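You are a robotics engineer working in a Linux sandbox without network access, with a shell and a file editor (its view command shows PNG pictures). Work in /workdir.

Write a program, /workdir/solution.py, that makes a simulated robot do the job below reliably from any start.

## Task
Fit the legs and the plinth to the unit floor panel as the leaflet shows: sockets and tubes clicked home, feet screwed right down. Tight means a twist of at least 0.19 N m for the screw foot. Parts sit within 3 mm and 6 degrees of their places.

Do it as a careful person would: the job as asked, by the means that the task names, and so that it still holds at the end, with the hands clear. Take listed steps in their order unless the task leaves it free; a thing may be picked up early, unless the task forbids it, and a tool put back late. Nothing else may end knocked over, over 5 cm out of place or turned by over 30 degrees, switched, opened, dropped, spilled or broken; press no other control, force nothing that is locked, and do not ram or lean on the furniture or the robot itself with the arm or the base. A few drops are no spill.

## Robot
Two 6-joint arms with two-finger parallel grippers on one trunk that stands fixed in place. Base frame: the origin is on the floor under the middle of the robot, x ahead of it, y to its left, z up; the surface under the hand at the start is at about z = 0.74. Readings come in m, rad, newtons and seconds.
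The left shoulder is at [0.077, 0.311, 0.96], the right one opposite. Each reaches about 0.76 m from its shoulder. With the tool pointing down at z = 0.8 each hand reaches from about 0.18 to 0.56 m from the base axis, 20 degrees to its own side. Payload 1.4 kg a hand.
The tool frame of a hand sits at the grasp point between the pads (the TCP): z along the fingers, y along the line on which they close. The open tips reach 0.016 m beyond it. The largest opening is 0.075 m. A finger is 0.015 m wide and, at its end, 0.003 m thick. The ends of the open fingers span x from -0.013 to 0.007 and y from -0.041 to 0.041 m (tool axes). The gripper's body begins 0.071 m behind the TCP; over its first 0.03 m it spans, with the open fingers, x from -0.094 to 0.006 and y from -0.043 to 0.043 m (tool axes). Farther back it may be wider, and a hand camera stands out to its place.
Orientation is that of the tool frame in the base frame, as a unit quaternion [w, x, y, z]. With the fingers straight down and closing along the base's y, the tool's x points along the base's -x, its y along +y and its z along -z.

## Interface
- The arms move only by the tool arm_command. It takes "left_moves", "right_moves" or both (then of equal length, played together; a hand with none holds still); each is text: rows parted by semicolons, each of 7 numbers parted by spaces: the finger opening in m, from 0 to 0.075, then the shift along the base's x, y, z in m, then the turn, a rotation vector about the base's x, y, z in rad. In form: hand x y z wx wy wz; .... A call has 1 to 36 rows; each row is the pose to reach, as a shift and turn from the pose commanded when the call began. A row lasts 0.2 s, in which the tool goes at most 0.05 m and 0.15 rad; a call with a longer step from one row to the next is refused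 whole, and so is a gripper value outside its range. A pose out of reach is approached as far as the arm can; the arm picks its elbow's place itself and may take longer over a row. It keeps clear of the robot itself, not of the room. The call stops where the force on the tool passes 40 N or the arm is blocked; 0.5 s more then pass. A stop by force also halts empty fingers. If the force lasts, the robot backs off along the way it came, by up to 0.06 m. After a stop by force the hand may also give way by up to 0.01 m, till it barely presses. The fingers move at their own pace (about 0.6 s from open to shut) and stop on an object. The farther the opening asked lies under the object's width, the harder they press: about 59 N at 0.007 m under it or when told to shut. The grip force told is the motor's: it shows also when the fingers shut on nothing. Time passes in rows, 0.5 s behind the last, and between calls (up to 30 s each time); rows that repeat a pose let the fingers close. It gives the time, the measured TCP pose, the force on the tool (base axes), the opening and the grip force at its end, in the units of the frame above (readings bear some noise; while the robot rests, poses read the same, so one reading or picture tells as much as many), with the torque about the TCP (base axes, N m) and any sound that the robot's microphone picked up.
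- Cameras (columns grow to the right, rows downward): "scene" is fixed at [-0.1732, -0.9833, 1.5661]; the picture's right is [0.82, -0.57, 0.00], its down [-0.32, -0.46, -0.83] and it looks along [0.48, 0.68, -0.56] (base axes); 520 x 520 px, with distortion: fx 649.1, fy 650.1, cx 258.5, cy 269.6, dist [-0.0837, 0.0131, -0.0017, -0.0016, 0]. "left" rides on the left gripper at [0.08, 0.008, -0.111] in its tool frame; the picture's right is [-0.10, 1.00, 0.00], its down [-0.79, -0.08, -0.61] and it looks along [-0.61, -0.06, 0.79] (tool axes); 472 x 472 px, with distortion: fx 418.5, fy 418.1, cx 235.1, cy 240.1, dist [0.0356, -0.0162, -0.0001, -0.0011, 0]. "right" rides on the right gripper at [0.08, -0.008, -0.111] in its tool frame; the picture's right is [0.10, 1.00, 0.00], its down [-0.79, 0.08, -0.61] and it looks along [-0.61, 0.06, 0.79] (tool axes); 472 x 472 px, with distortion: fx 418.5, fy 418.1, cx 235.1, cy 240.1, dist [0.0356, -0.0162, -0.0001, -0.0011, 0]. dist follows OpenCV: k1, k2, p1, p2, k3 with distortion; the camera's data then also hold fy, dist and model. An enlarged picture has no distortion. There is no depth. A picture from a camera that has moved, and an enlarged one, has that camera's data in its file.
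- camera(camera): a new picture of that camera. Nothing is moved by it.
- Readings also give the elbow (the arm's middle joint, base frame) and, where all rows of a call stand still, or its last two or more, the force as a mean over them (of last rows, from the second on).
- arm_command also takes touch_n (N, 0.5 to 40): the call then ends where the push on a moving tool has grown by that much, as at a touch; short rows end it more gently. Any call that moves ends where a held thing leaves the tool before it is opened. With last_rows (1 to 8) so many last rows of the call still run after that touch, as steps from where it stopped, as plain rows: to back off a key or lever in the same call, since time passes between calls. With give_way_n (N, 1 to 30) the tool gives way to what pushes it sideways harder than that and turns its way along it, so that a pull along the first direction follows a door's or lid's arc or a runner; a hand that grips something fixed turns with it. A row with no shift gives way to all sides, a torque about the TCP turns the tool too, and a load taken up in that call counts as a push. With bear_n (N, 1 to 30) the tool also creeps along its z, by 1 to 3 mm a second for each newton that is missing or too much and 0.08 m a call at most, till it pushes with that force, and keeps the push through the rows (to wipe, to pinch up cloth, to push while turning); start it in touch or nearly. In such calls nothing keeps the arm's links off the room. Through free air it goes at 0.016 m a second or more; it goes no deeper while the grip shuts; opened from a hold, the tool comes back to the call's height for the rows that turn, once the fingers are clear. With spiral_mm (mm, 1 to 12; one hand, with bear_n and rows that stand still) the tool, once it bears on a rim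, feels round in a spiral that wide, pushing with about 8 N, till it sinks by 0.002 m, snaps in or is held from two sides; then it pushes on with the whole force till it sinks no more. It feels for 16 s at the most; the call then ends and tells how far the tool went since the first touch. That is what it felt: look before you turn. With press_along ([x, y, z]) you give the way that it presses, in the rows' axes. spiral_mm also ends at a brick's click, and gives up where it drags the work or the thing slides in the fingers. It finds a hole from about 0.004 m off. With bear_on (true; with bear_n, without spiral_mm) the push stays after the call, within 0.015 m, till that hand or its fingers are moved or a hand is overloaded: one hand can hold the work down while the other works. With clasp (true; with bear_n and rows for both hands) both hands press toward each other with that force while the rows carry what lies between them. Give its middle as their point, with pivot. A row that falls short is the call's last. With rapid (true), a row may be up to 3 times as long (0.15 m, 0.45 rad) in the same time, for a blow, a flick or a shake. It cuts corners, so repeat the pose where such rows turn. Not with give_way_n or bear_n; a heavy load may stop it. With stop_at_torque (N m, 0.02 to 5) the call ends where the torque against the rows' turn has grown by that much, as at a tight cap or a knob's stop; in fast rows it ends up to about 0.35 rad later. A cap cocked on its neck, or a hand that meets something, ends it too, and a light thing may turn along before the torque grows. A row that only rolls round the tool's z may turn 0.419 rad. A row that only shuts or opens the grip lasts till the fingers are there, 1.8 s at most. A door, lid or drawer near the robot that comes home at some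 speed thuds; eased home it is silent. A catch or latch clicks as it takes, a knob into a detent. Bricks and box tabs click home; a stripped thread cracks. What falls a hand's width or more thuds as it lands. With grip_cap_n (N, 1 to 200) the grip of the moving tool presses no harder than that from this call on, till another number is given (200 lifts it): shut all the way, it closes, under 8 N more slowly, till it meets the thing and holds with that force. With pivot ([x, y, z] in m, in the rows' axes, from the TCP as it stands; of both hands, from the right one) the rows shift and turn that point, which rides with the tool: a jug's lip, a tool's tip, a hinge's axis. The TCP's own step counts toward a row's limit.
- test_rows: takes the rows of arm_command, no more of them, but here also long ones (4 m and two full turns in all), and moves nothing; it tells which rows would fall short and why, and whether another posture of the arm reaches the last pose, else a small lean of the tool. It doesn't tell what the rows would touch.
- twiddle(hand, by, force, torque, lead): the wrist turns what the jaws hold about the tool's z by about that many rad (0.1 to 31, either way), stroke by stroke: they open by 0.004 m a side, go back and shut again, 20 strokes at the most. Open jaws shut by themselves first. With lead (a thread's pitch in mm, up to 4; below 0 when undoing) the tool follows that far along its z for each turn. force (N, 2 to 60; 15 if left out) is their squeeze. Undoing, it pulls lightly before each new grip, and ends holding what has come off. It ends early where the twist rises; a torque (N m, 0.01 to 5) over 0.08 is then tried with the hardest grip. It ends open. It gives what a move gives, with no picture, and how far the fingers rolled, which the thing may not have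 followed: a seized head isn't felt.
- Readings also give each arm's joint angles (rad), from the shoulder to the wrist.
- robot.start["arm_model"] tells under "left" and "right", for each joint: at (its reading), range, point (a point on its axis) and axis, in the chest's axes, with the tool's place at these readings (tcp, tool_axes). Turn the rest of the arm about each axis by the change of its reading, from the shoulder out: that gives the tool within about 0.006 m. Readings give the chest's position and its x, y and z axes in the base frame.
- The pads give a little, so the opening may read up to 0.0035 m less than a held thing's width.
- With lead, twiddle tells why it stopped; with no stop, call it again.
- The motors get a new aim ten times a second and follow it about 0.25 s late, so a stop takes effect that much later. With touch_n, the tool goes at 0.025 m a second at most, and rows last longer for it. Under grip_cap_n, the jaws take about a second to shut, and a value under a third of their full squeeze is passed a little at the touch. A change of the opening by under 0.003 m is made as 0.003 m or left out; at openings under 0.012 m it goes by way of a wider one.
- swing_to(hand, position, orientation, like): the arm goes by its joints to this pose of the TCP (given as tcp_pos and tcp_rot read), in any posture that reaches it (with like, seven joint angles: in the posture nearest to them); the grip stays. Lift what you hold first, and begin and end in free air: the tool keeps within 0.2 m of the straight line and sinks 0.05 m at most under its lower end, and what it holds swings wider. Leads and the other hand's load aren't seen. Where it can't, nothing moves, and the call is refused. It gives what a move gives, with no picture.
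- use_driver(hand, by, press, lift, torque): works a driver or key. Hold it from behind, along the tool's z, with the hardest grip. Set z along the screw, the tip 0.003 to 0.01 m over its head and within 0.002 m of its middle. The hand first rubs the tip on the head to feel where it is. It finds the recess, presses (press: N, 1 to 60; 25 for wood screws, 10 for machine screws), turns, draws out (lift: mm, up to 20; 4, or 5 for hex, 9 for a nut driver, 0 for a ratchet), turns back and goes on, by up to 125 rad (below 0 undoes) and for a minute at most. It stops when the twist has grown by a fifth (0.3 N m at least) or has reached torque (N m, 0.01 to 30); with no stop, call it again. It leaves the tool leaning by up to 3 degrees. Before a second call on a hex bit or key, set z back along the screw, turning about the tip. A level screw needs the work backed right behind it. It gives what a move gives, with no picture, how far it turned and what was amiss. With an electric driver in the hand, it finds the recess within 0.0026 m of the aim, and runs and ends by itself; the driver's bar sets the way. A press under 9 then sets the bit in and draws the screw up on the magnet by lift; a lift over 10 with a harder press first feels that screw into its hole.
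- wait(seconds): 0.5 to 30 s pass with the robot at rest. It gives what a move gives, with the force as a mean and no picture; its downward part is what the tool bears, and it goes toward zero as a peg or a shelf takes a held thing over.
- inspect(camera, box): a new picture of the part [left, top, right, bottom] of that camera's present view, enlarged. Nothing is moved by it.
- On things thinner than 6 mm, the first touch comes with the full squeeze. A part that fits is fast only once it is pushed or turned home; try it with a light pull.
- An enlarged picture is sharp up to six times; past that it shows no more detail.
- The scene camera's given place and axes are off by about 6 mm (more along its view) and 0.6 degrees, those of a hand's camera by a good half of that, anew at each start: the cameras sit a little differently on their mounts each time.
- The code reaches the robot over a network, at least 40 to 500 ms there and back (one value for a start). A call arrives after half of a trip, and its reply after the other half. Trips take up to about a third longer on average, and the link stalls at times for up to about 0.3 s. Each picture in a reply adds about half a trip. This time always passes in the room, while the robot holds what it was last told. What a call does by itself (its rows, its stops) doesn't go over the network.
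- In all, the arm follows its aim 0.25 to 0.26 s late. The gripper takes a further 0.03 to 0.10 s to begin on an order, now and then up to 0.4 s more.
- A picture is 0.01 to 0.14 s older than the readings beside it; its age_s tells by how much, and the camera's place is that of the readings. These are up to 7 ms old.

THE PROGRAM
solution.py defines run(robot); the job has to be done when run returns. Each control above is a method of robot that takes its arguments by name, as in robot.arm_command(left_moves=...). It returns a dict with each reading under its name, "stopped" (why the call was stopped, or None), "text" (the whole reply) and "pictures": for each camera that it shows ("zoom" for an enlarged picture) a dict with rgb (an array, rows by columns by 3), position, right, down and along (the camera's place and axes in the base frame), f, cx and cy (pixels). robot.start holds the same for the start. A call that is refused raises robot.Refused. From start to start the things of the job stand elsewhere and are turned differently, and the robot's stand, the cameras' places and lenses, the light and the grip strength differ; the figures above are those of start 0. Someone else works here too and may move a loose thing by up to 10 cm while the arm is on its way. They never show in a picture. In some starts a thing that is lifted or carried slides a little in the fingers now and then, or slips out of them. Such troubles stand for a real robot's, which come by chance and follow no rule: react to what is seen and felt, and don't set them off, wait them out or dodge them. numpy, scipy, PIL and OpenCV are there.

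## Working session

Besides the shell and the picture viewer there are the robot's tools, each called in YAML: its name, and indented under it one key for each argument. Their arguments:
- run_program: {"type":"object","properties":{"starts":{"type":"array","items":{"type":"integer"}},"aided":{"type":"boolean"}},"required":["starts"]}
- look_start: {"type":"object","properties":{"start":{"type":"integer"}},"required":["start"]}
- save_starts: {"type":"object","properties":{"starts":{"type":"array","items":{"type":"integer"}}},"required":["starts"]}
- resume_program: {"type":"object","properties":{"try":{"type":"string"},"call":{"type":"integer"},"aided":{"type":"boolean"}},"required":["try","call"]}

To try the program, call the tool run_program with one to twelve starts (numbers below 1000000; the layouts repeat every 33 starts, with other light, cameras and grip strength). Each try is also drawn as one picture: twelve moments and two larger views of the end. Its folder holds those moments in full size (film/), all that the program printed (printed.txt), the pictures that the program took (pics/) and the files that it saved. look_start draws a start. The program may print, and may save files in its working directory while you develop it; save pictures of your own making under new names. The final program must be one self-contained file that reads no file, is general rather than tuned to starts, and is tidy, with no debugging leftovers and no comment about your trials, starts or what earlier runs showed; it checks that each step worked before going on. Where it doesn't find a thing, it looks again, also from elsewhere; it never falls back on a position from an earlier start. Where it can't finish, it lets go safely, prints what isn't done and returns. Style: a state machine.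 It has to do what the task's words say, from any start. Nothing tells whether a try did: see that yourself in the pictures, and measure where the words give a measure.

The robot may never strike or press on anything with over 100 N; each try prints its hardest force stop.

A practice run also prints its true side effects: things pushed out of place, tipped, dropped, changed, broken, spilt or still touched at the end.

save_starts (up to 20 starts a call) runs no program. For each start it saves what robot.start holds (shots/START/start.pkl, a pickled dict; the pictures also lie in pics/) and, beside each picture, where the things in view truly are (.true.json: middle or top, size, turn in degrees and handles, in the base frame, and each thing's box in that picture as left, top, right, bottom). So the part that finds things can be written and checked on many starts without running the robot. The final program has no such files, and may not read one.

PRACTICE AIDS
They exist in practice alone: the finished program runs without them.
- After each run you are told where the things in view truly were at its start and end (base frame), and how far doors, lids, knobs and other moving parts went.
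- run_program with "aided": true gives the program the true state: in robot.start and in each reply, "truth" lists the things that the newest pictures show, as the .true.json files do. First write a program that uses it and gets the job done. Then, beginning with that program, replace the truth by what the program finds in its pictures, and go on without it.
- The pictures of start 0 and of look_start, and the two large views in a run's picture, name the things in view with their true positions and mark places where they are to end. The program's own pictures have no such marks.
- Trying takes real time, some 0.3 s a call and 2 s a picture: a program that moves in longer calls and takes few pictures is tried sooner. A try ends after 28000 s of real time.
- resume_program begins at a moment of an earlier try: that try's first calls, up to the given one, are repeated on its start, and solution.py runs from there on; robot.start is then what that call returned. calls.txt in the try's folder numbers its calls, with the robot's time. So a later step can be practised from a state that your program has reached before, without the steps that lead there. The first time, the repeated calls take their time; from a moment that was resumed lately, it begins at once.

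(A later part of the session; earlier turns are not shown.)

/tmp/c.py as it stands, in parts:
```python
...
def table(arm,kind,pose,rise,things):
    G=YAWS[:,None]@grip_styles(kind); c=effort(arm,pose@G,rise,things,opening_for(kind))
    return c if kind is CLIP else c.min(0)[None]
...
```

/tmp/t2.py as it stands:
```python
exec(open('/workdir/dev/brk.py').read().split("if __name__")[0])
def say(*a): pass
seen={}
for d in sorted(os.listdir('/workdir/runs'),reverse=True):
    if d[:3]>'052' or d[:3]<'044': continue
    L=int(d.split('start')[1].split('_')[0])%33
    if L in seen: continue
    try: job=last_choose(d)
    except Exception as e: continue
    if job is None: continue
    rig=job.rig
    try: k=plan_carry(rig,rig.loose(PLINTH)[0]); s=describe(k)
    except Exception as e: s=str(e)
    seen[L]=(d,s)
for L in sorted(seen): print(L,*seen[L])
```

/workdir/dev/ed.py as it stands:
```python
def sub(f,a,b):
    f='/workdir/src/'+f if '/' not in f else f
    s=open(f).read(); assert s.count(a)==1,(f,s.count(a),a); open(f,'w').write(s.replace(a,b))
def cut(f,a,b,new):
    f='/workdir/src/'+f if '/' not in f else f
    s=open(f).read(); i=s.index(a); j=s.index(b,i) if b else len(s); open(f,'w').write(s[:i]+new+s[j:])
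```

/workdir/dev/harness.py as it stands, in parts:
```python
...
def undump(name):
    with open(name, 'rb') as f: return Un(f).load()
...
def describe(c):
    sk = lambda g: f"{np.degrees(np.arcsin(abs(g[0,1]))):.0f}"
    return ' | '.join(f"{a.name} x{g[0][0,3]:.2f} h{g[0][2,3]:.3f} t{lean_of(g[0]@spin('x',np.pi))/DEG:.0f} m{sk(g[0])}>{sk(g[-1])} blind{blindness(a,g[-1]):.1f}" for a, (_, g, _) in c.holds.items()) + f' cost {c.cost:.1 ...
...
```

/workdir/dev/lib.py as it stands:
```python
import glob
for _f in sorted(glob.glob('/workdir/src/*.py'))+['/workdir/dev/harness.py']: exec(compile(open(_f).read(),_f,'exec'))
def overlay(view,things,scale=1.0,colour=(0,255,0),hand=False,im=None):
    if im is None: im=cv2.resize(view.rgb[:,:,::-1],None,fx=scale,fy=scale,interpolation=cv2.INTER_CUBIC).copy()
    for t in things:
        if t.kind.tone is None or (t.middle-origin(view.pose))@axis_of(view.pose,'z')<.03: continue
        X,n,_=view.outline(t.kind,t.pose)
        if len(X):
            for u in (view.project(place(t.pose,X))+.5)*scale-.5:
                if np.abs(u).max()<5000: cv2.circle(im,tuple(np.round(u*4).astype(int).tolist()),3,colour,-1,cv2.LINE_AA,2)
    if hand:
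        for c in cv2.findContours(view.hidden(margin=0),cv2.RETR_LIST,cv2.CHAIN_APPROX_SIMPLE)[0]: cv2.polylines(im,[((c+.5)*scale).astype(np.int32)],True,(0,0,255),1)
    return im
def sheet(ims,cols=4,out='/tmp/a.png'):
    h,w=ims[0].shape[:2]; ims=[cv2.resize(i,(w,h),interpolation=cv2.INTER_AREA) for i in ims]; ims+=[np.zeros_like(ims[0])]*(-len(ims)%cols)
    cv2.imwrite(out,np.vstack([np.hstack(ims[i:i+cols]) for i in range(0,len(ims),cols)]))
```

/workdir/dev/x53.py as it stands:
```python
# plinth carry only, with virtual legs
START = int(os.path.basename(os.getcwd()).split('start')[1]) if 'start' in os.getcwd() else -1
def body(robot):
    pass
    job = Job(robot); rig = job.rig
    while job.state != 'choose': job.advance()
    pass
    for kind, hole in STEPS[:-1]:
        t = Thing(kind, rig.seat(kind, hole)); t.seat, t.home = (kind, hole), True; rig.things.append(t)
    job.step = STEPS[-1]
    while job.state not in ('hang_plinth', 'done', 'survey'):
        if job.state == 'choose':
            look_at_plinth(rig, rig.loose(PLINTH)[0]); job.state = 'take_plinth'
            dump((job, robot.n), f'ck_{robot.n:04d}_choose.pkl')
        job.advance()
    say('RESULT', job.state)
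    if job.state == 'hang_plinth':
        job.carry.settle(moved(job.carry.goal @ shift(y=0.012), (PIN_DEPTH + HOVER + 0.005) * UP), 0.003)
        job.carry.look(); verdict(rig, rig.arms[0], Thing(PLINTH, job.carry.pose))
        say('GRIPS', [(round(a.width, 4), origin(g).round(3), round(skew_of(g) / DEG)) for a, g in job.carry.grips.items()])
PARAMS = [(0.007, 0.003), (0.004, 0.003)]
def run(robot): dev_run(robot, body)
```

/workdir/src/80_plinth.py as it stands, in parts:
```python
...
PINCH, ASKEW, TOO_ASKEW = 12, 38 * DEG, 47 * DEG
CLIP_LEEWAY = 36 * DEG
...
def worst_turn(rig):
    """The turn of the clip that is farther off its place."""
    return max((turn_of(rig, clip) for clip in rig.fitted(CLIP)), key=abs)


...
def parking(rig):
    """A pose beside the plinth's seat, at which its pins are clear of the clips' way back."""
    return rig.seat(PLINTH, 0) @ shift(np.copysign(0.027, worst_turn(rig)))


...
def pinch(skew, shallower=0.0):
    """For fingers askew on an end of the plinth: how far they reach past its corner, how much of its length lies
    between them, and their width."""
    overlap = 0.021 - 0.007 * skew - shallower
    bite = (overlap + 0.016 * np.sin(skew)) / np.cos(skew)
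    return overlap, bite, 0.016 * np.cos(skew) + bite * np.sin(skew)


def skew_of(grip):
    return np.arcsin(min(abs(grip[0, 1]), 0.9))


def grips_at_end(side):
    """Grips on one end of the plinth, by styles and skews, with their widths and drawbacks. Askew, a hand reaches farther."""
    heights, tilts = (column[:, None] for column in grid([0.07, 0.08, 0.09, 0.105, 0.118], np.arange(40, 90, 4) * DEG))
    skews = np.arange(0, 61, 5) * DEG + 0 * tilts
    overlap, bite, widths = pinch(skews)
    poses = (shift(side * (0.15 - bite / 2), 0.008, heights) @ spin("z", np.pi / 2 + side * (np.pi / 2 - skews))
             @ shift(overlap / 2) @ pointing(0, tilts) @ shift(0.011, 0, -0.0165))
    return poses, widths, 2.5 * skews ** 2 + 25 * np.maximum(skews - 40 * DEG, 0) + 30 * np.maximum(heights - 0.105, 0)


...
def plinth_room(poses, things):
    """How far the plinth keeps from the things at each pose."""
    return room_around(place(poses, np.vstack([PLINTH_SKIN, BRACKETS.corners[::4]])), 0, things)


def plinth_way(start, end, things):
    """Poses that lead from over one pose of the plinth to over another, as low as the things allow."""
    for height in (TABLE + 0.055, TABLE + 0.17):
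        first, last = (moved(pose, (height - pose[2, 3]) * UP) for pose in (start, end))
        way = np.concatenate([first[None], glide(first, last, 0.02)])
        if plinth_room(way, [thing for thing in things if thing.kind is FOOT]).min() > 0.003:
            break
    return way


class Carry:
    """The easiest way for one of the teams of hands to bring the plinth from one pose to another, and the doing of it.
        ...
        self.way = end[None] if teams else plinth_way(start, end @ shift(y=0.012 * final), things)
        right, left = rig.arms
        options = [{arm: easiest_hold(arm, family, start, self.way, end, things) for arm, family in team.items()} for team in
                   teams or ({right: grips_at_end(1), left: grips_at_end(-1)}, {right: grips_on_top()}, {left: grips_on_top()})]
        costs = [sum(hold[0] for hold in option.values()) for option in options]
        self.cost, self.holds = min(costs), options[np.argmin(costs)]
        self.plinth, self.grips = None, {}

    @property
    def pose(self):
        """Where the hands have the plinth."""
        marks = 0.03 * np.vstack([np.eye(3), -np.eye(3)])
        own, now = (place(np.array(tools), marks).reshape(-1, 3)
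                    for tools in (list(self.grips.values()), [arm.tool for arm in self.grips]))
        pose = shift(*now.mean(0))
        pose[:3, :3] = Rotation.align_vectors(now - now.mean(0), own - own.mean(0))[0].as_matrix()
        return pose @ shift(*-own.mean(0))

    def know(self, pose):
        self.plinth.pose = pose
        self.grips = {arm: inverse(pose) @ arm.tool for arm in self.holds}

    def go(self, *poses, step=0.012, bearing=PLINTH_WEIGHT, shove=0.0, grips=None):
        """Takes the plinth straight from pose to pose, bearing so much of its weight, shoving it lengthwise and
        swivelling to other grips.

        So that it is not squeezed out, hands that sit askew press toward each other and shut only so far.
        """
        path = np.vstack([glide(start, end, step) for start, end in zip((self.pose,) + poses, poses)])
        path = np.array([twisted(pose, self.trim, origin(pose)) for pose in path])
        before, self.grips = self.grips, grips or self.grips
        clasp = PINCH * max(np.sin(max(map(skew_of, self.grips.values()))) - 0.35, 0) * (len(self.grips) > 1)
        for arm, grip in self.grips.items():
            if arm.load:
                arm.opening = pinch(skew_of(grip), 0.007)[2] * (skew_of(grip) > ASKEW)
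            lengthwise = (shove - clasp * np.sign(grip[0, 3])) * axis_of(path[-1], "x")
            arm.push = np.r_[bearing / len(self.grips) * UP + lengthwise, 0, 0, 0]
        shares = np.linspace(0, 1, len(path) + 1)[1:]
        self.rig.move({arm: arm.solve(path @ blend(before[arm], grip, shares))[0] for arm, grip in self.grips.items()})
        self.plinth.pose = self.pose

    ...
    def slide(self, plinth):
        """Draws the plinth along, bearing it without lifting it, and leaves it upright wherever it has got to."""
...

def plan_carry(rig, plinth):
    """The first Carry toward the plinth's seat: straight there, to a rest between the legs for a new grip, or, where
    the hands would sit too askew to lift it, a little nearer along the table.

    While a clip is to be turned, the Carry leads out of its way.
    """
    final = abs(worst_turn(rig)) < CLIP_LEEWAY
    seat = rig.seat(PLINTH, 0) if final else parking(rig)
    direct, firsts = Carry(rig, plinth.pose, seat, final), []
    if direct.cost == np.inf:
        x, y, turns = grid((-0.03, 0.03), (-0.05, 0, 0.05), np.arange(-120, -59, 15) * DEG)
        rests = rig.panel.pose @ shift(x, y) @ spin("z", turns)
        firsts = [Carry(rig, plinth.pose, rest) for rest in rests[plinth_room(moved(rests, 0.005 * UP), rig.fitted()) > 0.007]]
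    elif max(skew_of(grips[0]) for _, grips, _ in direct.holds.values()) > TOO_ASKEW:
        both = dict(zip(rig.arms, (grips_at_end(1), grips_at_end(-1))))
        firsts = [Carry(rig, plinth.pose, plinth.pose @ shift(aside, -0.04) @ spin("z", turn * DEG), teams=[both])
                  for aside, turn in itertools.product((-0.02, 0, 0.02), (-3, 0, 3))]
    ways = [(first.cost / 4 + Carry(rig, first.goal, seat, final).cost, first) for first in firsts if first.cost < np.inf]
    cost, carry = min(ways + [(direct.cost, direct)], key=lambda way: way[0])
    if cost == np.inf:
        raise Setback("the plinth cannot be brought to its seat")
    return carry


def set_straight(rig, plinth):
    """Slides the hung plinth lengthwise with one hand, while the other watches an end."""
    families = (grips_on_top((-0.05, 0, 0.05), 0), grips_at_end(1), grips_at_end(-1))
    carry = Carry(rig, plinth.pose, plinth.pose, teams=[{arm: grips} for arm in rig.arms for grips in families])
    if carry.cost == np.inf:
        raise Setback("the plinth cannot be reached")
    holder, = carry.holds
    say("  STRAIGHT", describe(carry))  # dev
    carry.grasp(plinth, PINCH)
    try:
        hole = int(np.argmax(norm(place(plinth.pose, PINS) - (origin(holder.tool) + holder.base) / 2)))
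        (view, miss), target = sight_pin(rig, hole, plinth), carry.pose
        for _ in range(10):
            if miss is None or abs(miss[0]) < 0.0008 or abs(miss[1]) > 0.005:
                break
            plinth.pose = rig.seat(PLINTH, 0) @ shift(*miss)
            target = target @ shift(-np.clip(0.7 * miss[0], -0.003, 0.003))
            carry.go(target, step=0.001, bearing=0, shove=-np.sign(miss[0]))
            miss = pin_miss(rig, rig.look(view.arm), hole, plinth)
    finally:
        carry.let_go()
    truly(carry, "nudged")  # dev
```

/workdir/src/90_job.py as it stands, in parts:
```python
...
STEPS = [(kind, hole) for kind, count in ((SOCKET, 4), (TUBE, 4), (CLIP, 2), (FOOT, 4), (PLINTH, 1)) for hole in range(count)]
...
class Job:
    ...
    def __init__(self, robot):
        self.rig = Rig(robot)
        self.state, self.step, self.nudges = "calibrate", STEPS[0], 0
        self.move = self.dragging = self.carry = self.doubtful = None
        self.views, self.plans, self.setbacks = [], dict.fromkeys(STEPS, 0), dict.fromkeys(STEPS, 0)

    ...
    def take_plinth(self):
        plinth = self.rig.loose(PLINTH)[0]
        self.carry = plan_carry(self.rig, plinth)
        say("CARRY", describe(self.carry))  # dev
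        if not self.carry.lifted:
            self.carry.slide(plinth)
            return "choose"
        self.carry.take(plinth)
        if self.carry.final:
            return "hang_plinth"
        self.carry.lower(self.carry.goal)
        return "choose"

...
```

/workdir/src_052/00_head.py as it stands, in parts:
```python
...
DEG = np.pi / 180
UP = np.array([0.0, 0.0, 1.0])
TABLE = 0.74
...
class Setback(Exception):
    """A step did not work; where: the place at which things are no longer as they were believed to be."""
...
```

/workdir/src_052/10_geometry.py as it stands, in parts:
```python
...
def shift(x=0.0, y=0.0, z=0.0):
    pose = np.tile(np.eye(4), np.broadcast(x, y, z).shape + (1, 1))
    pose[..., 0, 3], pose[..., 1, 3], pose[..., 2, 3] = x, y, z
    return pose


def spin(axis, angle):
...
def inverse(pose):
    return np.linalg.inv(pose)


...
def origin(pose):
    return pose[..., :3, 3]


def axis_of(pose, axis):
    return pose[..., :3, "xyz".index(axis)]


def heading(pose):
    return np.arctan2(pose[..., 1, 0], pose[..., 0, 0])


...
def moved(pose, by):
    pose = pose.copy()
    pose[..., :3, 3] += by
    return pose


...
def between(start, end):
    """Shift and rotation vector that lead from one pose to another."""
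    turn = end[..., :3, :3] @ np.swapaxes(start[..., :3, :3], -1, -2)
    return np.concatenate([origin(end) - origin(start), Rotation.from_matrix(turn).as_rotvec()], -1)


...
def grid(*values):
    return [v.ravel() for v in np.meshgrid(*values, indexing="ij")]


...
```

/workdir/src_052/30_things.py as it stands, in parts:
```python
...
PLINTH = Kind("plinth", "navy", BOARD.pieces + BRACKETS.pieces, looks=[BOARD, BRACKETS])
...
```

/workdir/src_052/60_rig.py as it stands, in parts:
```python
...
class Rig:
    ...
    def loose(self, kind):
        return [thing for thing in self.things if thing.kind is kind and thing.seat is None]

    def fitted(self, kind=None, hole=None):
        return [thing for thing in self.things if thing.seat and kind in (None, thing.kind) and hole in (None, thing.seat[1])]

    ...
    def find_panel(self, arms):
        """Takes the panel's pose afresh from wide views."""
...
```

View /workdir/runs/055_start114/film.png

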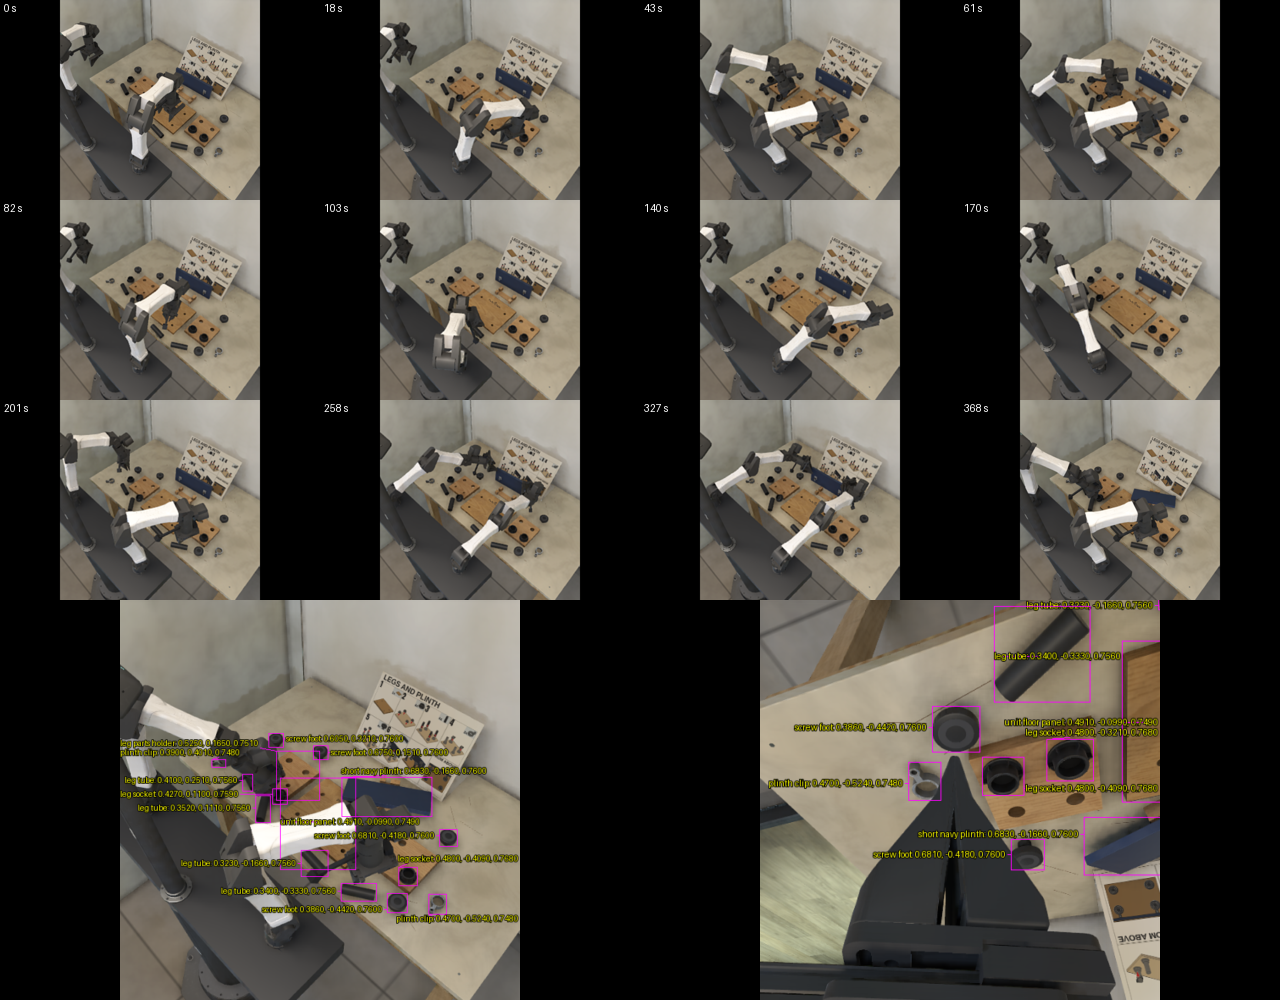

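```bash
cd /workdir; python3 dev/bite.py 055_start114 128 168 | cut -c1-200; python3 dev/bite.py 055_start130 128 138 | cut -c1-200
```

```text
128 | r w70.4/70 skew55 near52,4,90 far-6,44,91 gf0.0 | l w65.1/0 skew50 near38,-19,141 far-12,23,141 gf0.0 | sep 289 | [0.758, -0.09, 0.8] | 0
129 | r w70.4/0 skew55 near51,2,91 far-7,42,92 gf0.0 | l w65.1/65 skew50 near55,-0,105 far6,42,104 gf0.1 | sep 267 | [0.76, -0.089, 0.8] | 2
130 | r w49.5/48 skew56 near40,1,77 far-1,29,77 gf0.4 | l w40.3/43 skew50 near48,2,107 far17,28,106 gf1.4 | sep 269 | [0.764, -0.09, 0.801] | 5
131 | r w48.1/48 skew54 near50,5,75 far11,33,75 gf3.5 | l w43.2/43 skew48 near55,-5,106 far23,23,105 gf2.2 | sep 252 | [0.762, -0.096, 0.8] | 0
132 | r w39.3/39 skew57 near39,9,67 far6,30,67 gf6.0 | l w40.3/34 skew47 near47,10,105 far17,38,105 gf7.0 | sep 268 | [0.716, -0.079, 0.806] | 2
135 | r w39.3/40 skew58 near38,9,70 far5,30,71 gf5.6 | l w39.6/33 skew46 near46,8,100 far17,36,99 gf7.6 | sep 268 | [0.715, -0.078, 0.8] | 1
136 | r w41.9/40 skew58 near38,8,71 far2,30,72 gf1.6 | l w38.4/33 skew46 near42,9,99 far14,36,98 gf10.1 | sep 274 | [0.716, -0.079, 0.8] | 1
137 | r w57.7/58 skew57 near49,2,71 far0,33,72 gf0.1 | l w54.5/54 skew46 near52,1,99 far12,39,98 gf0.0 | sep 265 | [0.716, -0.079, 0.8] | 0
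138 | r w57.7/58 skew57 near35,-17,102 far-14,15,103 gf0.0 | l w54.5/0 skew46 near52,2,99 far13,40,98 gf0.2 | sep 278 | [0.715, -0.079, 0.8] | 0
139 | r w57.7/0 skew57 near35,-17,102 far-14,15,103 gf0.0 | l w54.5/54 skew46 near34,-14,129 far-5,24,128 gf0.1 | sep 296 | [0.715, -0.079, 0.8] | 0
140 | r w57.7/58 skew59 near-149,-497,271 far-99,-467,271 gf0.1 | l w54.5/0 skew46 near34,-14,129 far-5,24,128 gf0.1 | sep 656 | [0.715, -0.079, 0.8] | 0
141 | r w57.7/0 skew59 near-148,-498,271 far-98,-469,271 gf0.1 | l w54.5/54 skew64 near18,-187,279 far-32,-173,263 gf0.1 | sep 527 | [0.715, -0.079, 0.8] | 0
143 | r w57.7/0 skew59 near-148,-499,272 far-99,-469,272 gf0.1 | l w54.5/54 skew64 near-386,-424,268 far-335,-405,269 gf0.0 | sep 783 | [0.715, -0.079, 0.8] | 0
144 | r w57.7/56 skew39 near24,-16,110 far-12,29,111 gf0.0 | l w54.5/0 skew64 near-386,-424,268 far-335,-405,269 gf0.0 | sep 803 | [0.715, -0.079, 0.8] | 0
146 | r w57.7/0 skew39 near24,-15,111 far-12,30,112 gf0.1 | l w48.3/48 skew25 near10,-15,112 far-11,29,113 gf0.0 | sep 322 | [0.715, -0.079, 0.8] | 0
148 | r w57.7/56 skew40 near42,2,78 far5,47,78 gf0.2 | l w48.3/0 skew25 near10,-15,113 far-11,29,114 gf0.2 | sep 306 | [0.715, -0.079, 0.8] | 0
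149 | r w57.7/56 skew40 near38,2,78 far1,46,78 gf0.0 | l w48.3/0 skew25 near10,-15,113 far-11,29,114 gf0.1 | sep 311 | [0.715, -0.079, 0.8] | 0
150 | r w57.7/56 skew39 near41,6,91 far4,50,92 gf0.0 | l w48.3/0 skew25 near10,-15,113 far-11,29,114 gf0.1 | sep 306 | [0.715, -0.079, 0.8] | 0
151 | r w57.7/56 skew39 near40,7,96 far3,52,98 gf0.1 | l w48.3/0 skew25 near10,-16,113 far-11,28,114 gf0.1 | sep 307 | [0.716, -0.079, 0.8] | 1
152 | r w57.7/0 skew39 near40,7,95 far4,51,98 gf0.4 | l w48.3/48 skew25 near33,-3,76 far12,41,77 gf0.0 | sep 283 | [0.716, -0.079, 0.8] | 1
153 | r w34.3/34 skew40 near32,7,76 far10,33,76 gf3.2 | l w23.5/0 skew25 near30,3,78 far19,24,78 gf8.7 | sep 281 | [0.721, -0.079, 0.8] | 0
154 | r w34.3/34 skew39 near35,6,77 far13,33,77 gf3.4 | l w23.5/0 skew25 near31,2,79 far21,23,79 gf7.9 | sep 277 | [0.721, -0.079, 0.8] | 0
155 | r w33.6/29 skew39 near35,5,76 far14,31,77 gf8.5 | l w23.5/0 skew25 near32,2,78 far22,23,79 gf9.2 | sep 276 | [0.722, -0.079, 0.8] | 1
157 | r w36.3/29 skew33 near48,6,112 far29,37,112 gf13.9 | l w23.2/0 skew29 near29,-0,80 far18,20,79 gf9.3 | sep 267 | [0.715, -0.078, 0.824] | 3
158 | r w35.4/0 skew32 near40,8,93 far21,38,93 gf8.7 | l w22.5/0 skew28 near23,9,93 far13,29,93 gf8.0 | sep 279 | [0.696, -0.086, 0.84] | 5
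159 | r w33.4/0 skew30 near35,9,85 far18,38,84 gf9.5 | l w22.3/0 skew28 near25,8,103 far14,28,103 gf7.2 | sep 283 | [0.681, -0.088, 0.836] | 9
160 | r w32.4/0 skew30 near36,4,98 far20,32,100 gf9.2 | l w22.1/0 skew25 near21,6,91 far11,26,92 gf9.7 | sep 284 | [0.672, -0.098, 0.845] | 8
161 | r w31.5/0 skew28 near33,-2,96 far18,25,99 gf7.8 | l w22.8/0 skew24 near20,3,92 far11,24,94 gf14.5 | sep 288 | [0.661, -0.103, 0.852] | 14
164 | r w30.1/0 skew26 near34,-6,97 far21,21,101 gf9.0 | l w23.0/0 skew22 near18,-1,89 far9,21,91 gf15.7 | sep 288 | [0.649, -0.111, 0.856] | 18
167 | r w11.0/0 skew50 near123,-87,189 far115,-79,190 gf0.1 | l w0.0/0 skew7 near-34,40,193 far-34,40,193 gf1.9 | sep 277 | [0.683, -0.166, 0.76] | 77
168 | r w0.0/0 skew50 near117,-85,199 far117,-85,199 gf44.6 | l w0.0/0 skew7 near-29,38,205 far-29,38,205 gf1.6 | sep 275 | [0.683, -0.166, 0.76] | 77
128 | r w60.5/0 skew46 near31,4,108 far-12,46,108 gf0.1 | l w53.4/53 skew34 near52,-0,100 far23,44,100 gf0.0 | sep 278 | [0.738, -0.044, 0.805] | 0
129 | r w39.4/38 skew48 near23,6,98 far-6,32,98 gf0.2 | l w31.6/0 skew33 near46,7,99 far29,33,99 gf9.6 | sep 279 | [0.741, -0.045, 0.805] | 1
130 | r w39.8/38 skew47 near28,6,97 far-1,33,96 gf2.0 | l w31.6/0 skew32 near50,4,100 far33,31,100 gf8.9 | sep 269 | [0.74, -0.046, 0.805] | 0
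131 | r w38.2/32 skew47 near26,6,101 far-2,32,101 gf12.9 | l w31.6/0 skew32 near51,4,99 far34,31,99 gf9.4 | sep 270 | [0.74, -0.045, 0.805] | 1
133 | r w37.8/32 skew47 near26,5,100 far-2,31,99 gf12.0 | l w31.6/0 skew31 near51,2,101 far34,29,102 gf8.7 | sep 270 | [0.742, -0.045, 0.854] | 1
134 | r w33.9/30 skew45 near15,9,93 far-9,33,92 gf8.9 | l w31.6/0 skew31 near53,5,100 far37,32,100 gf8.7 | sep 277 | [0.724, -0.053, 0.857] | 1
135 | r w32.0/29 skew44 near13,7,94 far-9,30,94 gf7.9 | l w30.4/0 skew30 near51,6,98 far36,32,98 gf12.7 | sep 280 | [0.713, -0.065, 0.861] | 0
136 | r w28.9/28 skew43 near8,7,96 far-12,28,96 gf3.0 | l w30.0/0 skew28 near51,8,98 far37,34,98 gf9.2 | sep 284 | [0.698, -0.077, 0.856] | 1
137 | r w0.0/0 skew42 near16,60,198 far16,60,198 gf41.9 | l w0.0/0 skew21 near76,82,217 far76,82,217 gf5.8 | sep 238 | [0.628, -0.089, 0.771] | 102
138 | r w0.0/0 skew41 near9,56,211 far9,56,211 gf42.6 | l w0.0/0 skew24 near63,83,253 far63,83,253 gf6.4 | sep 261 | [0.628, -0.089, 0.771] | 102
```

```bash
cd /workdir; grep -n "def effort" -A28 src/55_grips.py; grep -n "def solve" -A32 src/20_arm.py
```

```text
62:def effort(arm, tools, rise, things, openings, fussy=1.0, spare=1.0):
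63-    """How awkward it is to work at the tool poses and to come and go; infinite where there is too little to spare."""
64-    costs = np.full(tools.shape[:-2], np.inf)
65-    able = (arm.solve(tools)[1] > 0.03 * spare) & (tools[..., 2, 2] < 0)
66-    tools, openings = tools[able], np.broadcast_to(openings, able.shape)[able]
67-    joints, room = arm.solve(np.array([tools, *way_out(tools, rise)]))
68-    room, balls = room.min(0), balls_of(arm, joints, openings)
69-    below = room_around(*balls, [thing for thing in things if thing.kind.tone == "wood"]).min(0)
70-    beside = np.minimum(room_around(*balls, [thing for thing in things if thing.kind.tone != "wood"], 0),
71-                        body_room(arm, joints, openings)).min(0)
72-    stretch = np.maximum(-0.72 - joints[0, :, 2], 0)
73-    cost = (fussy * (lean_of(tools @ spin("x", np.pi)) ** 2 + 3 * tools[:, 2, 1] ** 2) + 5 * (fussy - 1) * stretch ** 2
74-            + 0.1 * norm(joints[0, :, 4:]) ** 2 + 0.03 / np.maximum(room, 0.01)
75-            + 2 * np.maximum(1 - below / 0.008, 0) ** 2 + 2 * np.maximum(1 - beside / 0.011, 0) ** 2)
76-    for failed in arm.failures:
77-        cost += 3 * np.exp(-(norm(origin(tools - failed)) / 0.04) ** 2 - 2 * np.sum((tools - failed)[:, :3, :3] ** 2, (1, 2)))
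78-    costs[able] = np.where((room > 0.03 * spare) & (np.minimum(below, beside) > 0.004 * spare - 0.003), cost, np.inf)
79-    return costs
80-
81-
82-class Station:
83-    """A pose at which a part is taken or left, with the effort of each grip (arms by turns by styles).
84-
85-    role: "seat", "rest", "source", or "cramped source", where the fingers open only a little wider than the part and
86-    may brush its neighbours. Gentle grips are a last resort, and do not serve at a seat.
87-    """
88-
89-    def __init__(self, arms, part, things, role):
90-        self.pose, self.final, cramped = part.pose, role == "seat", role == "cramped source"
60:    def solve(self, tool):
61-        """Joint angles for tool poses, and how far (rad) they keep from all limits; below 0: out of reach."""
62-        wrist = tool @ inverse(HAND)
63-        x, y, z = np.moveaxis(origin(wrist) - self.base, -1, 0)
64-        swing = np.arctan2(y, x)
65-        m = spin("z", -swing) @ wrist
66-        pitch = np.arctan2(-m[..., 2, 0], m[..., 0, 0])
67-        pitch = np.where(pitch < -2, pitch + 2 * np.pi, pitch)
68-        out, rise = np.hypot(x, y) - 0.02 - WRIST * np.cos(pitch), z + WRIST * np.sin(pitch)
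69-        span, fore = np.hypot(out, rise), norm(FOREARM)
70-        at_shoulder = np.arccos(np.clip((UPPER_ARM ** 2 + span ** 2 - fore ** 2) / (2 * UPPER_ARM * span), -1, 1))
71-        at_wrist = np.arccos(np.clip((fore ** 2 + span ** 2 - UPPER_ARM ** 2) / (2 * fore * span), -1, 1))
72-        shoulder = np.pi / 2 - np.arctan2(rise, out) - at_shoulder
73-        slope = np.arctan2(FOREARM[1], FOREARM[0]) - np.arctan2(rise, out) + at_wrist
74-        joints = np.stack([swing, shoulder, slope - shoulder, pitch - slope, np.arcsin(np.clip(m[..., 1, 0], -1, 1)),
75-                           np.arctan2(-m[..., 1, 2], m[..., 1, 1])], -1)
76-        read = joints - self.offset
77-        room = np.minimum(read - LOWEST, HIGHEST - read).min(-1)
78-        room = np.minimum(room, 1.4 - np.abs(joints[..., 4]))
79-        return joints, np.minimum(room, 8 * (UPPER_ARM + fore - span))
80-
81-    def gravity(self, joints):
82-        links = self.links(joints)
83-        weights = [(origin(links[2]), 1.15), (origin(links[3]), 0.75), (origin(links[4]), 0.55),
84-                   (origin(links[5]) + 0.06 * axis_of(links[5], "x"), 0.7)]
85-        moments = [sum(np.sum(axis_of(links[j], axis) * np.cross(at - origin(links[j]), -9.81 * mass * UP), -1)
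86-                       for at, mass in weights[min(max(j - 1, 0), 3):]) for j, axis in enumerate("zyyyzx")]
87-        return np.stack(moments, -1)
88-
89-    def moments(self, joints, push):
90-        """The joint torques that make the tool push with a force and a torque."""
91-        links = self.links(joints)
92-        return np.stack([np.sum(axis_of(link, axis) * (np.cross(origin(links[-1]) - origin(link), push[:3]) + push[3:]), -1)
```

```bash
cd /workdir; cat > /tmp/e.py <<'E'
exec(open('/workdir/dev/ed.py').read())
f='80_plinth.py'
sub(f,' + 25 * np.maximum(skews - 40 * DEG, 0)','')
sub(f,'(TABLE + 0.055, TABLE + 0.17)','(TABLE + 0.068, TABLE + 0.17)')
sub(f,'''    @property
    def pose(self):
        """Where the hands have the plinth."""''','''    @property
    def skew(self):
        """How askew the hands sit as they take the plinth."""
        return max(skew_of(grips[0]) for _, grips, _ in self.holds.values()) if self.cost < np.inf else 0.0

    @property
    def pose(self):
        """Where the hands have the plinth."""''')
sub(f,'''        before, self.grips = self.grips, grips or self.grips
''','''        skews = {arm: max(skew_of(grip), skew_of(inverse(self.pose) @ arm.tool)) for arm, grip in (grips or self.grips).items()}
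        before, self.grips = self.grips, grips or self.grips
''')
sub(f,'max(np.sin(max(map(skew_of, self.grips.values()))) - 0.35, 0)','max(np.sin(max(skews.values())) - 0.35, 0)')
sub(f,'pinch(skew_of(grip), 0.007)[2] * (skew_of(grip) > ASKEW)','pinch(skews[arm], 0.007)[2] * (skews[arm] > ASKEW)')
cut(f,'def plan_carry(rig, plinth):','def set_straight(','''def plan_carry(rig, plinth, may_slide):
    """The first Carry toward the plinth's seat: straight there, to a rest between the legs for a new grip, or, where
    the hands would sit too askew to lift it, a little nearer along the table.

    While a clip is to be turned, the Carry leads out of its way.
    """
    final = abs(worst_turn(rig)) < CLIP_LEEWAY
    seat = rig.seat(PLINTH, 0) if final else parking(rig)
    direct, firsts = Carry(rig, plinth.pose, seat, final), []
    if direct.cost == np.inf:
        x, y, turns = grid((-0.03, 0.03), (-0.05, 0, 0.05), np.arange(-120, -59, 15) * DEG)
        rests = rig.panel.pose @ shift(x, y) @ spin("z", turns)
        firsts = [Carry(rig, plinth.pose, rest) for rest in rests[plinth_room(moved(rests, 0.005 * UP), rig.fitted()) > 0.007]]
    elif may_slide and direct.skew > TOO_ASKEW:
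        both = dict(zip(rig.arms, (grips_at_end(1), grips_at_end(-1))))
        firsts = [Carry(rig, plinth.pose, plinth.pose @ shift(*-0.042 * axis_of(spin("z", aside), "y")) @ spin("z", turn), teams=[both])
                  for aside, turn in zip(*grid(np.arange(-30, 31, 15) * DEG, np.array([-3, 0, 3]) * DEG))]
    ways = [(first.cost / 4, first, Carry(rig, first.goal, seat, final)) for first in firsts if first.cost < np.inf]
    _, first, last = min(ways + [(3, direct, direct)], key=lambda way: way[0] + way[2].cost + 20 * max(way[2].skew - ASKEW, 0))
    if last.cost == np.inf:
        raise Setback("the plinth cannot be brought to its seat")
    return first


''')
f='90_job.py'
sub(f,'self.state, self.step, self.nudges = "calibrate", STEPS[0], 0','self.state, self.step, self.slid, self.nudges = "calibrate", STEPS[0], False, 0')
sub(f,'plan_carry(self.rig, plinth)','plan_carry(self.rig, plinth, not self.slid)')
sub(f,'''            self.carry.slide(plinth)
''','''            self.carry.slide(plinth)
            self.slid = True
            self.rig.find_panel(self.rig.arms[:1])
''')
E
python3 /tmp/e.py; grep -n "def find_panel" -A24 src/60_rig.py
cat > /tmp/t1.py <<'E'
exec(open('/workdir/dev/lib.py').read())
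def say(*a): pass
for d in sys.argv[1:]:
    for c in sorted(glob.glob(f'/workdir/runs/{d}/ck_*choose*'))[:1]:
        job=undump(c)[0]; rig=job.rig; P=rig.loose(PLINTH)[0]; seat=rig.seat(PLINTH,0)
        dr=Carry(rig,P.pose,seat,True); k=plan_carry(rig,P,True)
        print(c[14:],origin(P.pose).round(3),round(heading(P.pose)/DEG),describe(dr) if dr.cost<np.inf else None)
        if not k.final: print('     ->',(between(P.pose,k.goal)*1e3).round(0)[[0,1,5]],describe(k),'\n     then',describe(Carry(rig,k.goal,seat,True)))
E
python3 /tmp/t1.py 055_start130 055_start163 055_start64 055_start97 055_start31 055_start114 055_start48 055_start81 | sed 's/blind...//g'; sed -i 's/plan_carry(rig,rig.loose(PLINTH)\[0\])/plan_carry(rig,rig.loose(PLINTH)[0],True)/' /tmp/t2.py dev/chk2.py; python3 /tmp/t2.py | sed 's/blind...//g' | grep -v "z0.81 final"
```

```text
178:    def find_panel(self, arms):
179-        """Takes the panel's pose afresh from wide views."""
180-        half, views = PANEL.pieces[0].half[:2], []
181-        table = Map(0.004, TABLE + 0.018, origin(self.panel.pose), (0.33, 0.33))
182-        for around, turn, times, least in ((0.0, 40, 1, 0.78), (0.0, 40, 2, 0.7), (0.1, 80, 2, 0.45)):
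183-            points = np.column_stack(grid(*np.linspace(-half - around, half + around, 6).T, [0]))
184-            views += self.cover(place(self.panel.pose, points), views, times, arms, 0.08)
185-            rough = table.match(table.wood(views), half, heading(self.panel.pose) + np.arange(-turn, turn + 1, 2) * DEG)[1]
186-            options = []
187-            for start, favour in ((self.panel.pose, 0.05), (moved(rough, table.height * UP), 0)):
188-                legs = [Thing(part.kind, start @ inverse(self.panel.pose) @ part.pose) for part in self.fitted()]
189-                found = Thing(PANEL, Fit(views, PANEL, start, [0.01, 0.01, 0, 0, 0, 0.04], (16, 10, 6, 4, 3), legs).pose)
190-                options.append((agreement(found, views, legs) + favour, found))
191-            quality, found = max(options, key=lambda option: option[0])
192-            say("  find_panel", len(views), (between(self.panel.pose, found.pose) * 1e3).round(1), [round(option[0], 2) for option in options])  # dev
193-            for view in views: keep(f"wide{views.index(view)}", view, [found])  # dev
194-            if quality > least:
195-                return self.place_panel(found.pose)
196-        raise Setback("the panel is not in sight")
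197-
198-    def balance(self, name, views):
199-        self.casts[name] = colour_cast(views)
200-        for view in views:
201-            view.cast = self.casts[name]
055_start130/ck_0118_choose.pkl [ 0.75  -0.059  0.746] -85 right x0.14 h0.100 t72 m50>30  | left x-0.14 h0.100 t72 m35>35  cost 11.0 z0.81 final
     -> [-41.   7.  52.] right x0.13 h0.115 t64 m60>60  | left x-0.14 h0.086 t68 m35>35  cost 13.2 z0.75 rest 
     then right x0.14 h0.100 t72 m40>30  | left x-0.15 h0.086 t68 m25>25  cost 7.5 z0.81 final
055_start163/ck_0118_choose.pkl [ 0.75  -0.059  0.746] -85 right x0.14 h0.100 t72 m50>25  | left x-0.14 h0.111 t76 m30>30  cost 11.5 z0.81 final
     -> [-41.   7.  52.] right x0.13 h0.115 t64 m60>60  | left x-0.14 h0.086 t68 m35>35  cost 13.1 z0.74 rest 
     then right x0.14 h0.100 t72 m40>25  | left x-0.15 h0.086 t68 m25>25  cost 8.0 z0.81 final
055_start64/ck_0118_choose.pkl [ 0.749 -0.059  0.746] -85 right x0.14 h0.100 t72 m50>30  | left x-0.14 h0.100 t72 m35>35  cost 11.0 z0.81 final
     -> [-34. -24.   0.] right x0.14 h0.111 t76 m45>45  | left x-0.14 h0.100 t72 m35>35  cost 10.1 z0.75 rest 
     then right x0.14 h0.100 t72 m40>30  | left x-0.15 h0.086 t68 m25>25  cost 7.9 z0.81 final
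055_start97/ck_0118_choose.pkl [ 0.752 -0.058  0.746] -85 right x0.13 h0.086 t68 m55>25  | left x-0.14 h0.100 t72 m35>35  cost 11.6 z0.81 final
     -> [-41.   7.  52.] right x0.13 h0.115 t64 m60>60  | left x-0.14 h0.100 t72 m35>35  cost 13.5 z0.75 rest 
     then right x0.14 h0.111 t76 m40>30  | left x-0.15 h0.086 t68 m25>25  cost 9.0 z0.81 final
055_start31/ck_0118_choose.pkl [ 0.748 -0.056  0.748] -85 right x0.14 h0.098 t76 m50>30  | left x-0.14 h0.098 t76 m30>30  cost 10.6 z0.81 final
     -> [-34. -24.   0.] right x0.14 h0.110 t80 m45>45  | left x-0.14 h0.086 t68 m35>35  cost 9.9 z0.75 rest 
     then right x0.14 h0.100 t72 m40>30  | left x-0.15 h0.086 t68 m25>25  cost 7.6 z0.81 final
055_start114/ck_0119_choose.pkl [ 0.768 -0.093  0.739] -86 right x0.13 h0.098 t76 m55>30  | left x-0.13 h0.100 t72 m55>25  cost 15.6 z0.81 final
     -> [-38.  19. -52.] right x0.13 h0.100 t72 m55>55  | left x-0.14 h0.113 t72 m50>50  cost 14.7 z0.74 rest 
     then right x0.14 h0.085 t72 m35>20  | left x-0.14 h0.100 t72 m35>25  cost 9.3 z0.81 final
055_start48/ck_0119_choose.pkl [ 0.769 -0.093  0.738] -86 right x0.13 h0.098 t76 m55>30  | left x-0.13 h0.111 t76 m55>20  cost 16.4 z0.81 final
     -> [-38.  18.   0.] right x0.13 h0.111 t76 m55>55  | left x-0.13 h0.100 t72 m55>55  cost 16.2 z0.74 rest 
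     then right x0.14 h0.098 t76 m40>30  | left x-0.15 h0.098 t76 m25>25  cost 8.8 z0.81 final
055_start81/ck_0119_choose.pkl [ 0.769 -0.096  0.739] -86 right x0.13 h0.098 t76 m55>25  | left x-0.13 h0.111 t76 m55>30  cost 16.7 z0.81 final
     -> [-41.   8.   0.] right x0.13 h0.100 t72 m55>55  | left x-0.13 h0.113 t72 m55>55  cost 15.8 z0.74 rest 
     then right x0.14 h0.085 t72 m40>25  | left x-0.14 h0.100 t72 m30>30  cost 8.9 z0.81 final
3 046_start69 right x0.14 h0.097 t80 m45>45  | left x-0.15 h0.090 t56 m5>5  cost 6.6 z0.74 rest
12 052_start111 right x0.14 h0.100 t72 m30>30  | left x-0.14 h0.086 t68 m30>30  cost 7.2 z0.91 rest
15 052_start114 right x0.13 h0.100 t72 m60>60  | left x-0.13 h0.111 t76 m55>55  cost 16.5 z0.74 rest
25 047_start91 right x0.15 h0.111 t40 m10>10  | left x-0.15 h0.090 t56 m10>10  cost 3.1 z0.81 rest
27 052_start126 right x0.14 h0.077 t64 m30>30  | left x-0.14 h0.087 t64 m30>30  cost 5.2 z0.91 rest
31 052_start130 right x0.13 h0.114 t68 m55>55  | left x-0.14 h0.100 t72 m35>35  cost 12.2 z0.74 rest
```

```bash
cd /workdir; cat > /tmp/e.py <<'E'
exec(open('/workdir/dev/ed.py').read())
f='80_plinth.py'
sub(f,'(first.cost / 4, first,','(first.cost, first,')
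sub(f,'[(3, direct, direct)]','[(30, direct, direct)]')
E
python3 /tmp/e.py; python3 /tmp/t1.py 055_start130 055_start163 055_start97 055_start114 | sed 's/blind...//g'; dev/build.sh x53.py
```

```text
055_start130/ck_0118_choose.pkl [ 0.75  -0.059  0.746] -85 right x0.14 h0.100 t72 m50>30  | left x-0.14 h0.100 t72 m35>35  cost 11.0 z0.81 final
     -> [-34. -24.  52.] right x0.14 h0.100 t72 m50>50  | left x-0.14 h0.086 t68 m35>35  cost 10.2 z0.75 rest 
     then right x0.14 h0.100 t72 m45>30  | left x-0.15 h0.086 t68 m25>25  cost 8.2 z0.81 final
055_start163/ck_0118_choose.pkl [ 0.75  -0.059  0.746] -85 right x0.14 h0.100 t72 m50>25  | left x-0.14 h0.111 t76 m30>30  cost 11.5 z0.81 final
     -> [-39. -14.  52.] right x0.14 h0.111 t76 m45>45  | left x-0.14 h0.086 t68 m35>35  cost 10.3 z0.74 rest 
     then right x0.14 h0.086 t68 m45>25  | left x-0.15 h0.086 t68 m25>25  cost 8.0 z0.81 final
055_start97/ck_0118_choose.pkl [ 0.752 -0.058  0.746] -85 right x0.13 h0.086 t68 m55>25  | left x-0.14 h0.100 t72 m35>35  cost 11.6 z0.81 final
     -> [-34. -24.  52.] right x0.14 h0.100 t72 m50>50  | left x-0.14 h0.100 t72 m35>35  cost 10.3 z0.75 rest 
     then right x0.14 h0.100 t72 m45>30  | left x-0.15 h0.086 t68 m25>25  cost 8.2 z0.81 final
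055_start114/ck_0119_choose.pkl [ 0.768 -0.093  0.739] -86 right x0.13 h0.098 t76 m55>30  | left x-0.13 h0.100 t72 m55>25  cost 15.6 z0.81 final
     -> [-38.  19. -52.] right x0.13 h0.100 t72 m55>55  | left x-0.14 h0.113 t72 m50>50  cost 14.7 z0.74 rest 
     then right x0.14 h0.085 t72 m35>20  | left x-0.14 h0.100 t72 m35>25  cost 9.3 z0.81 final
```

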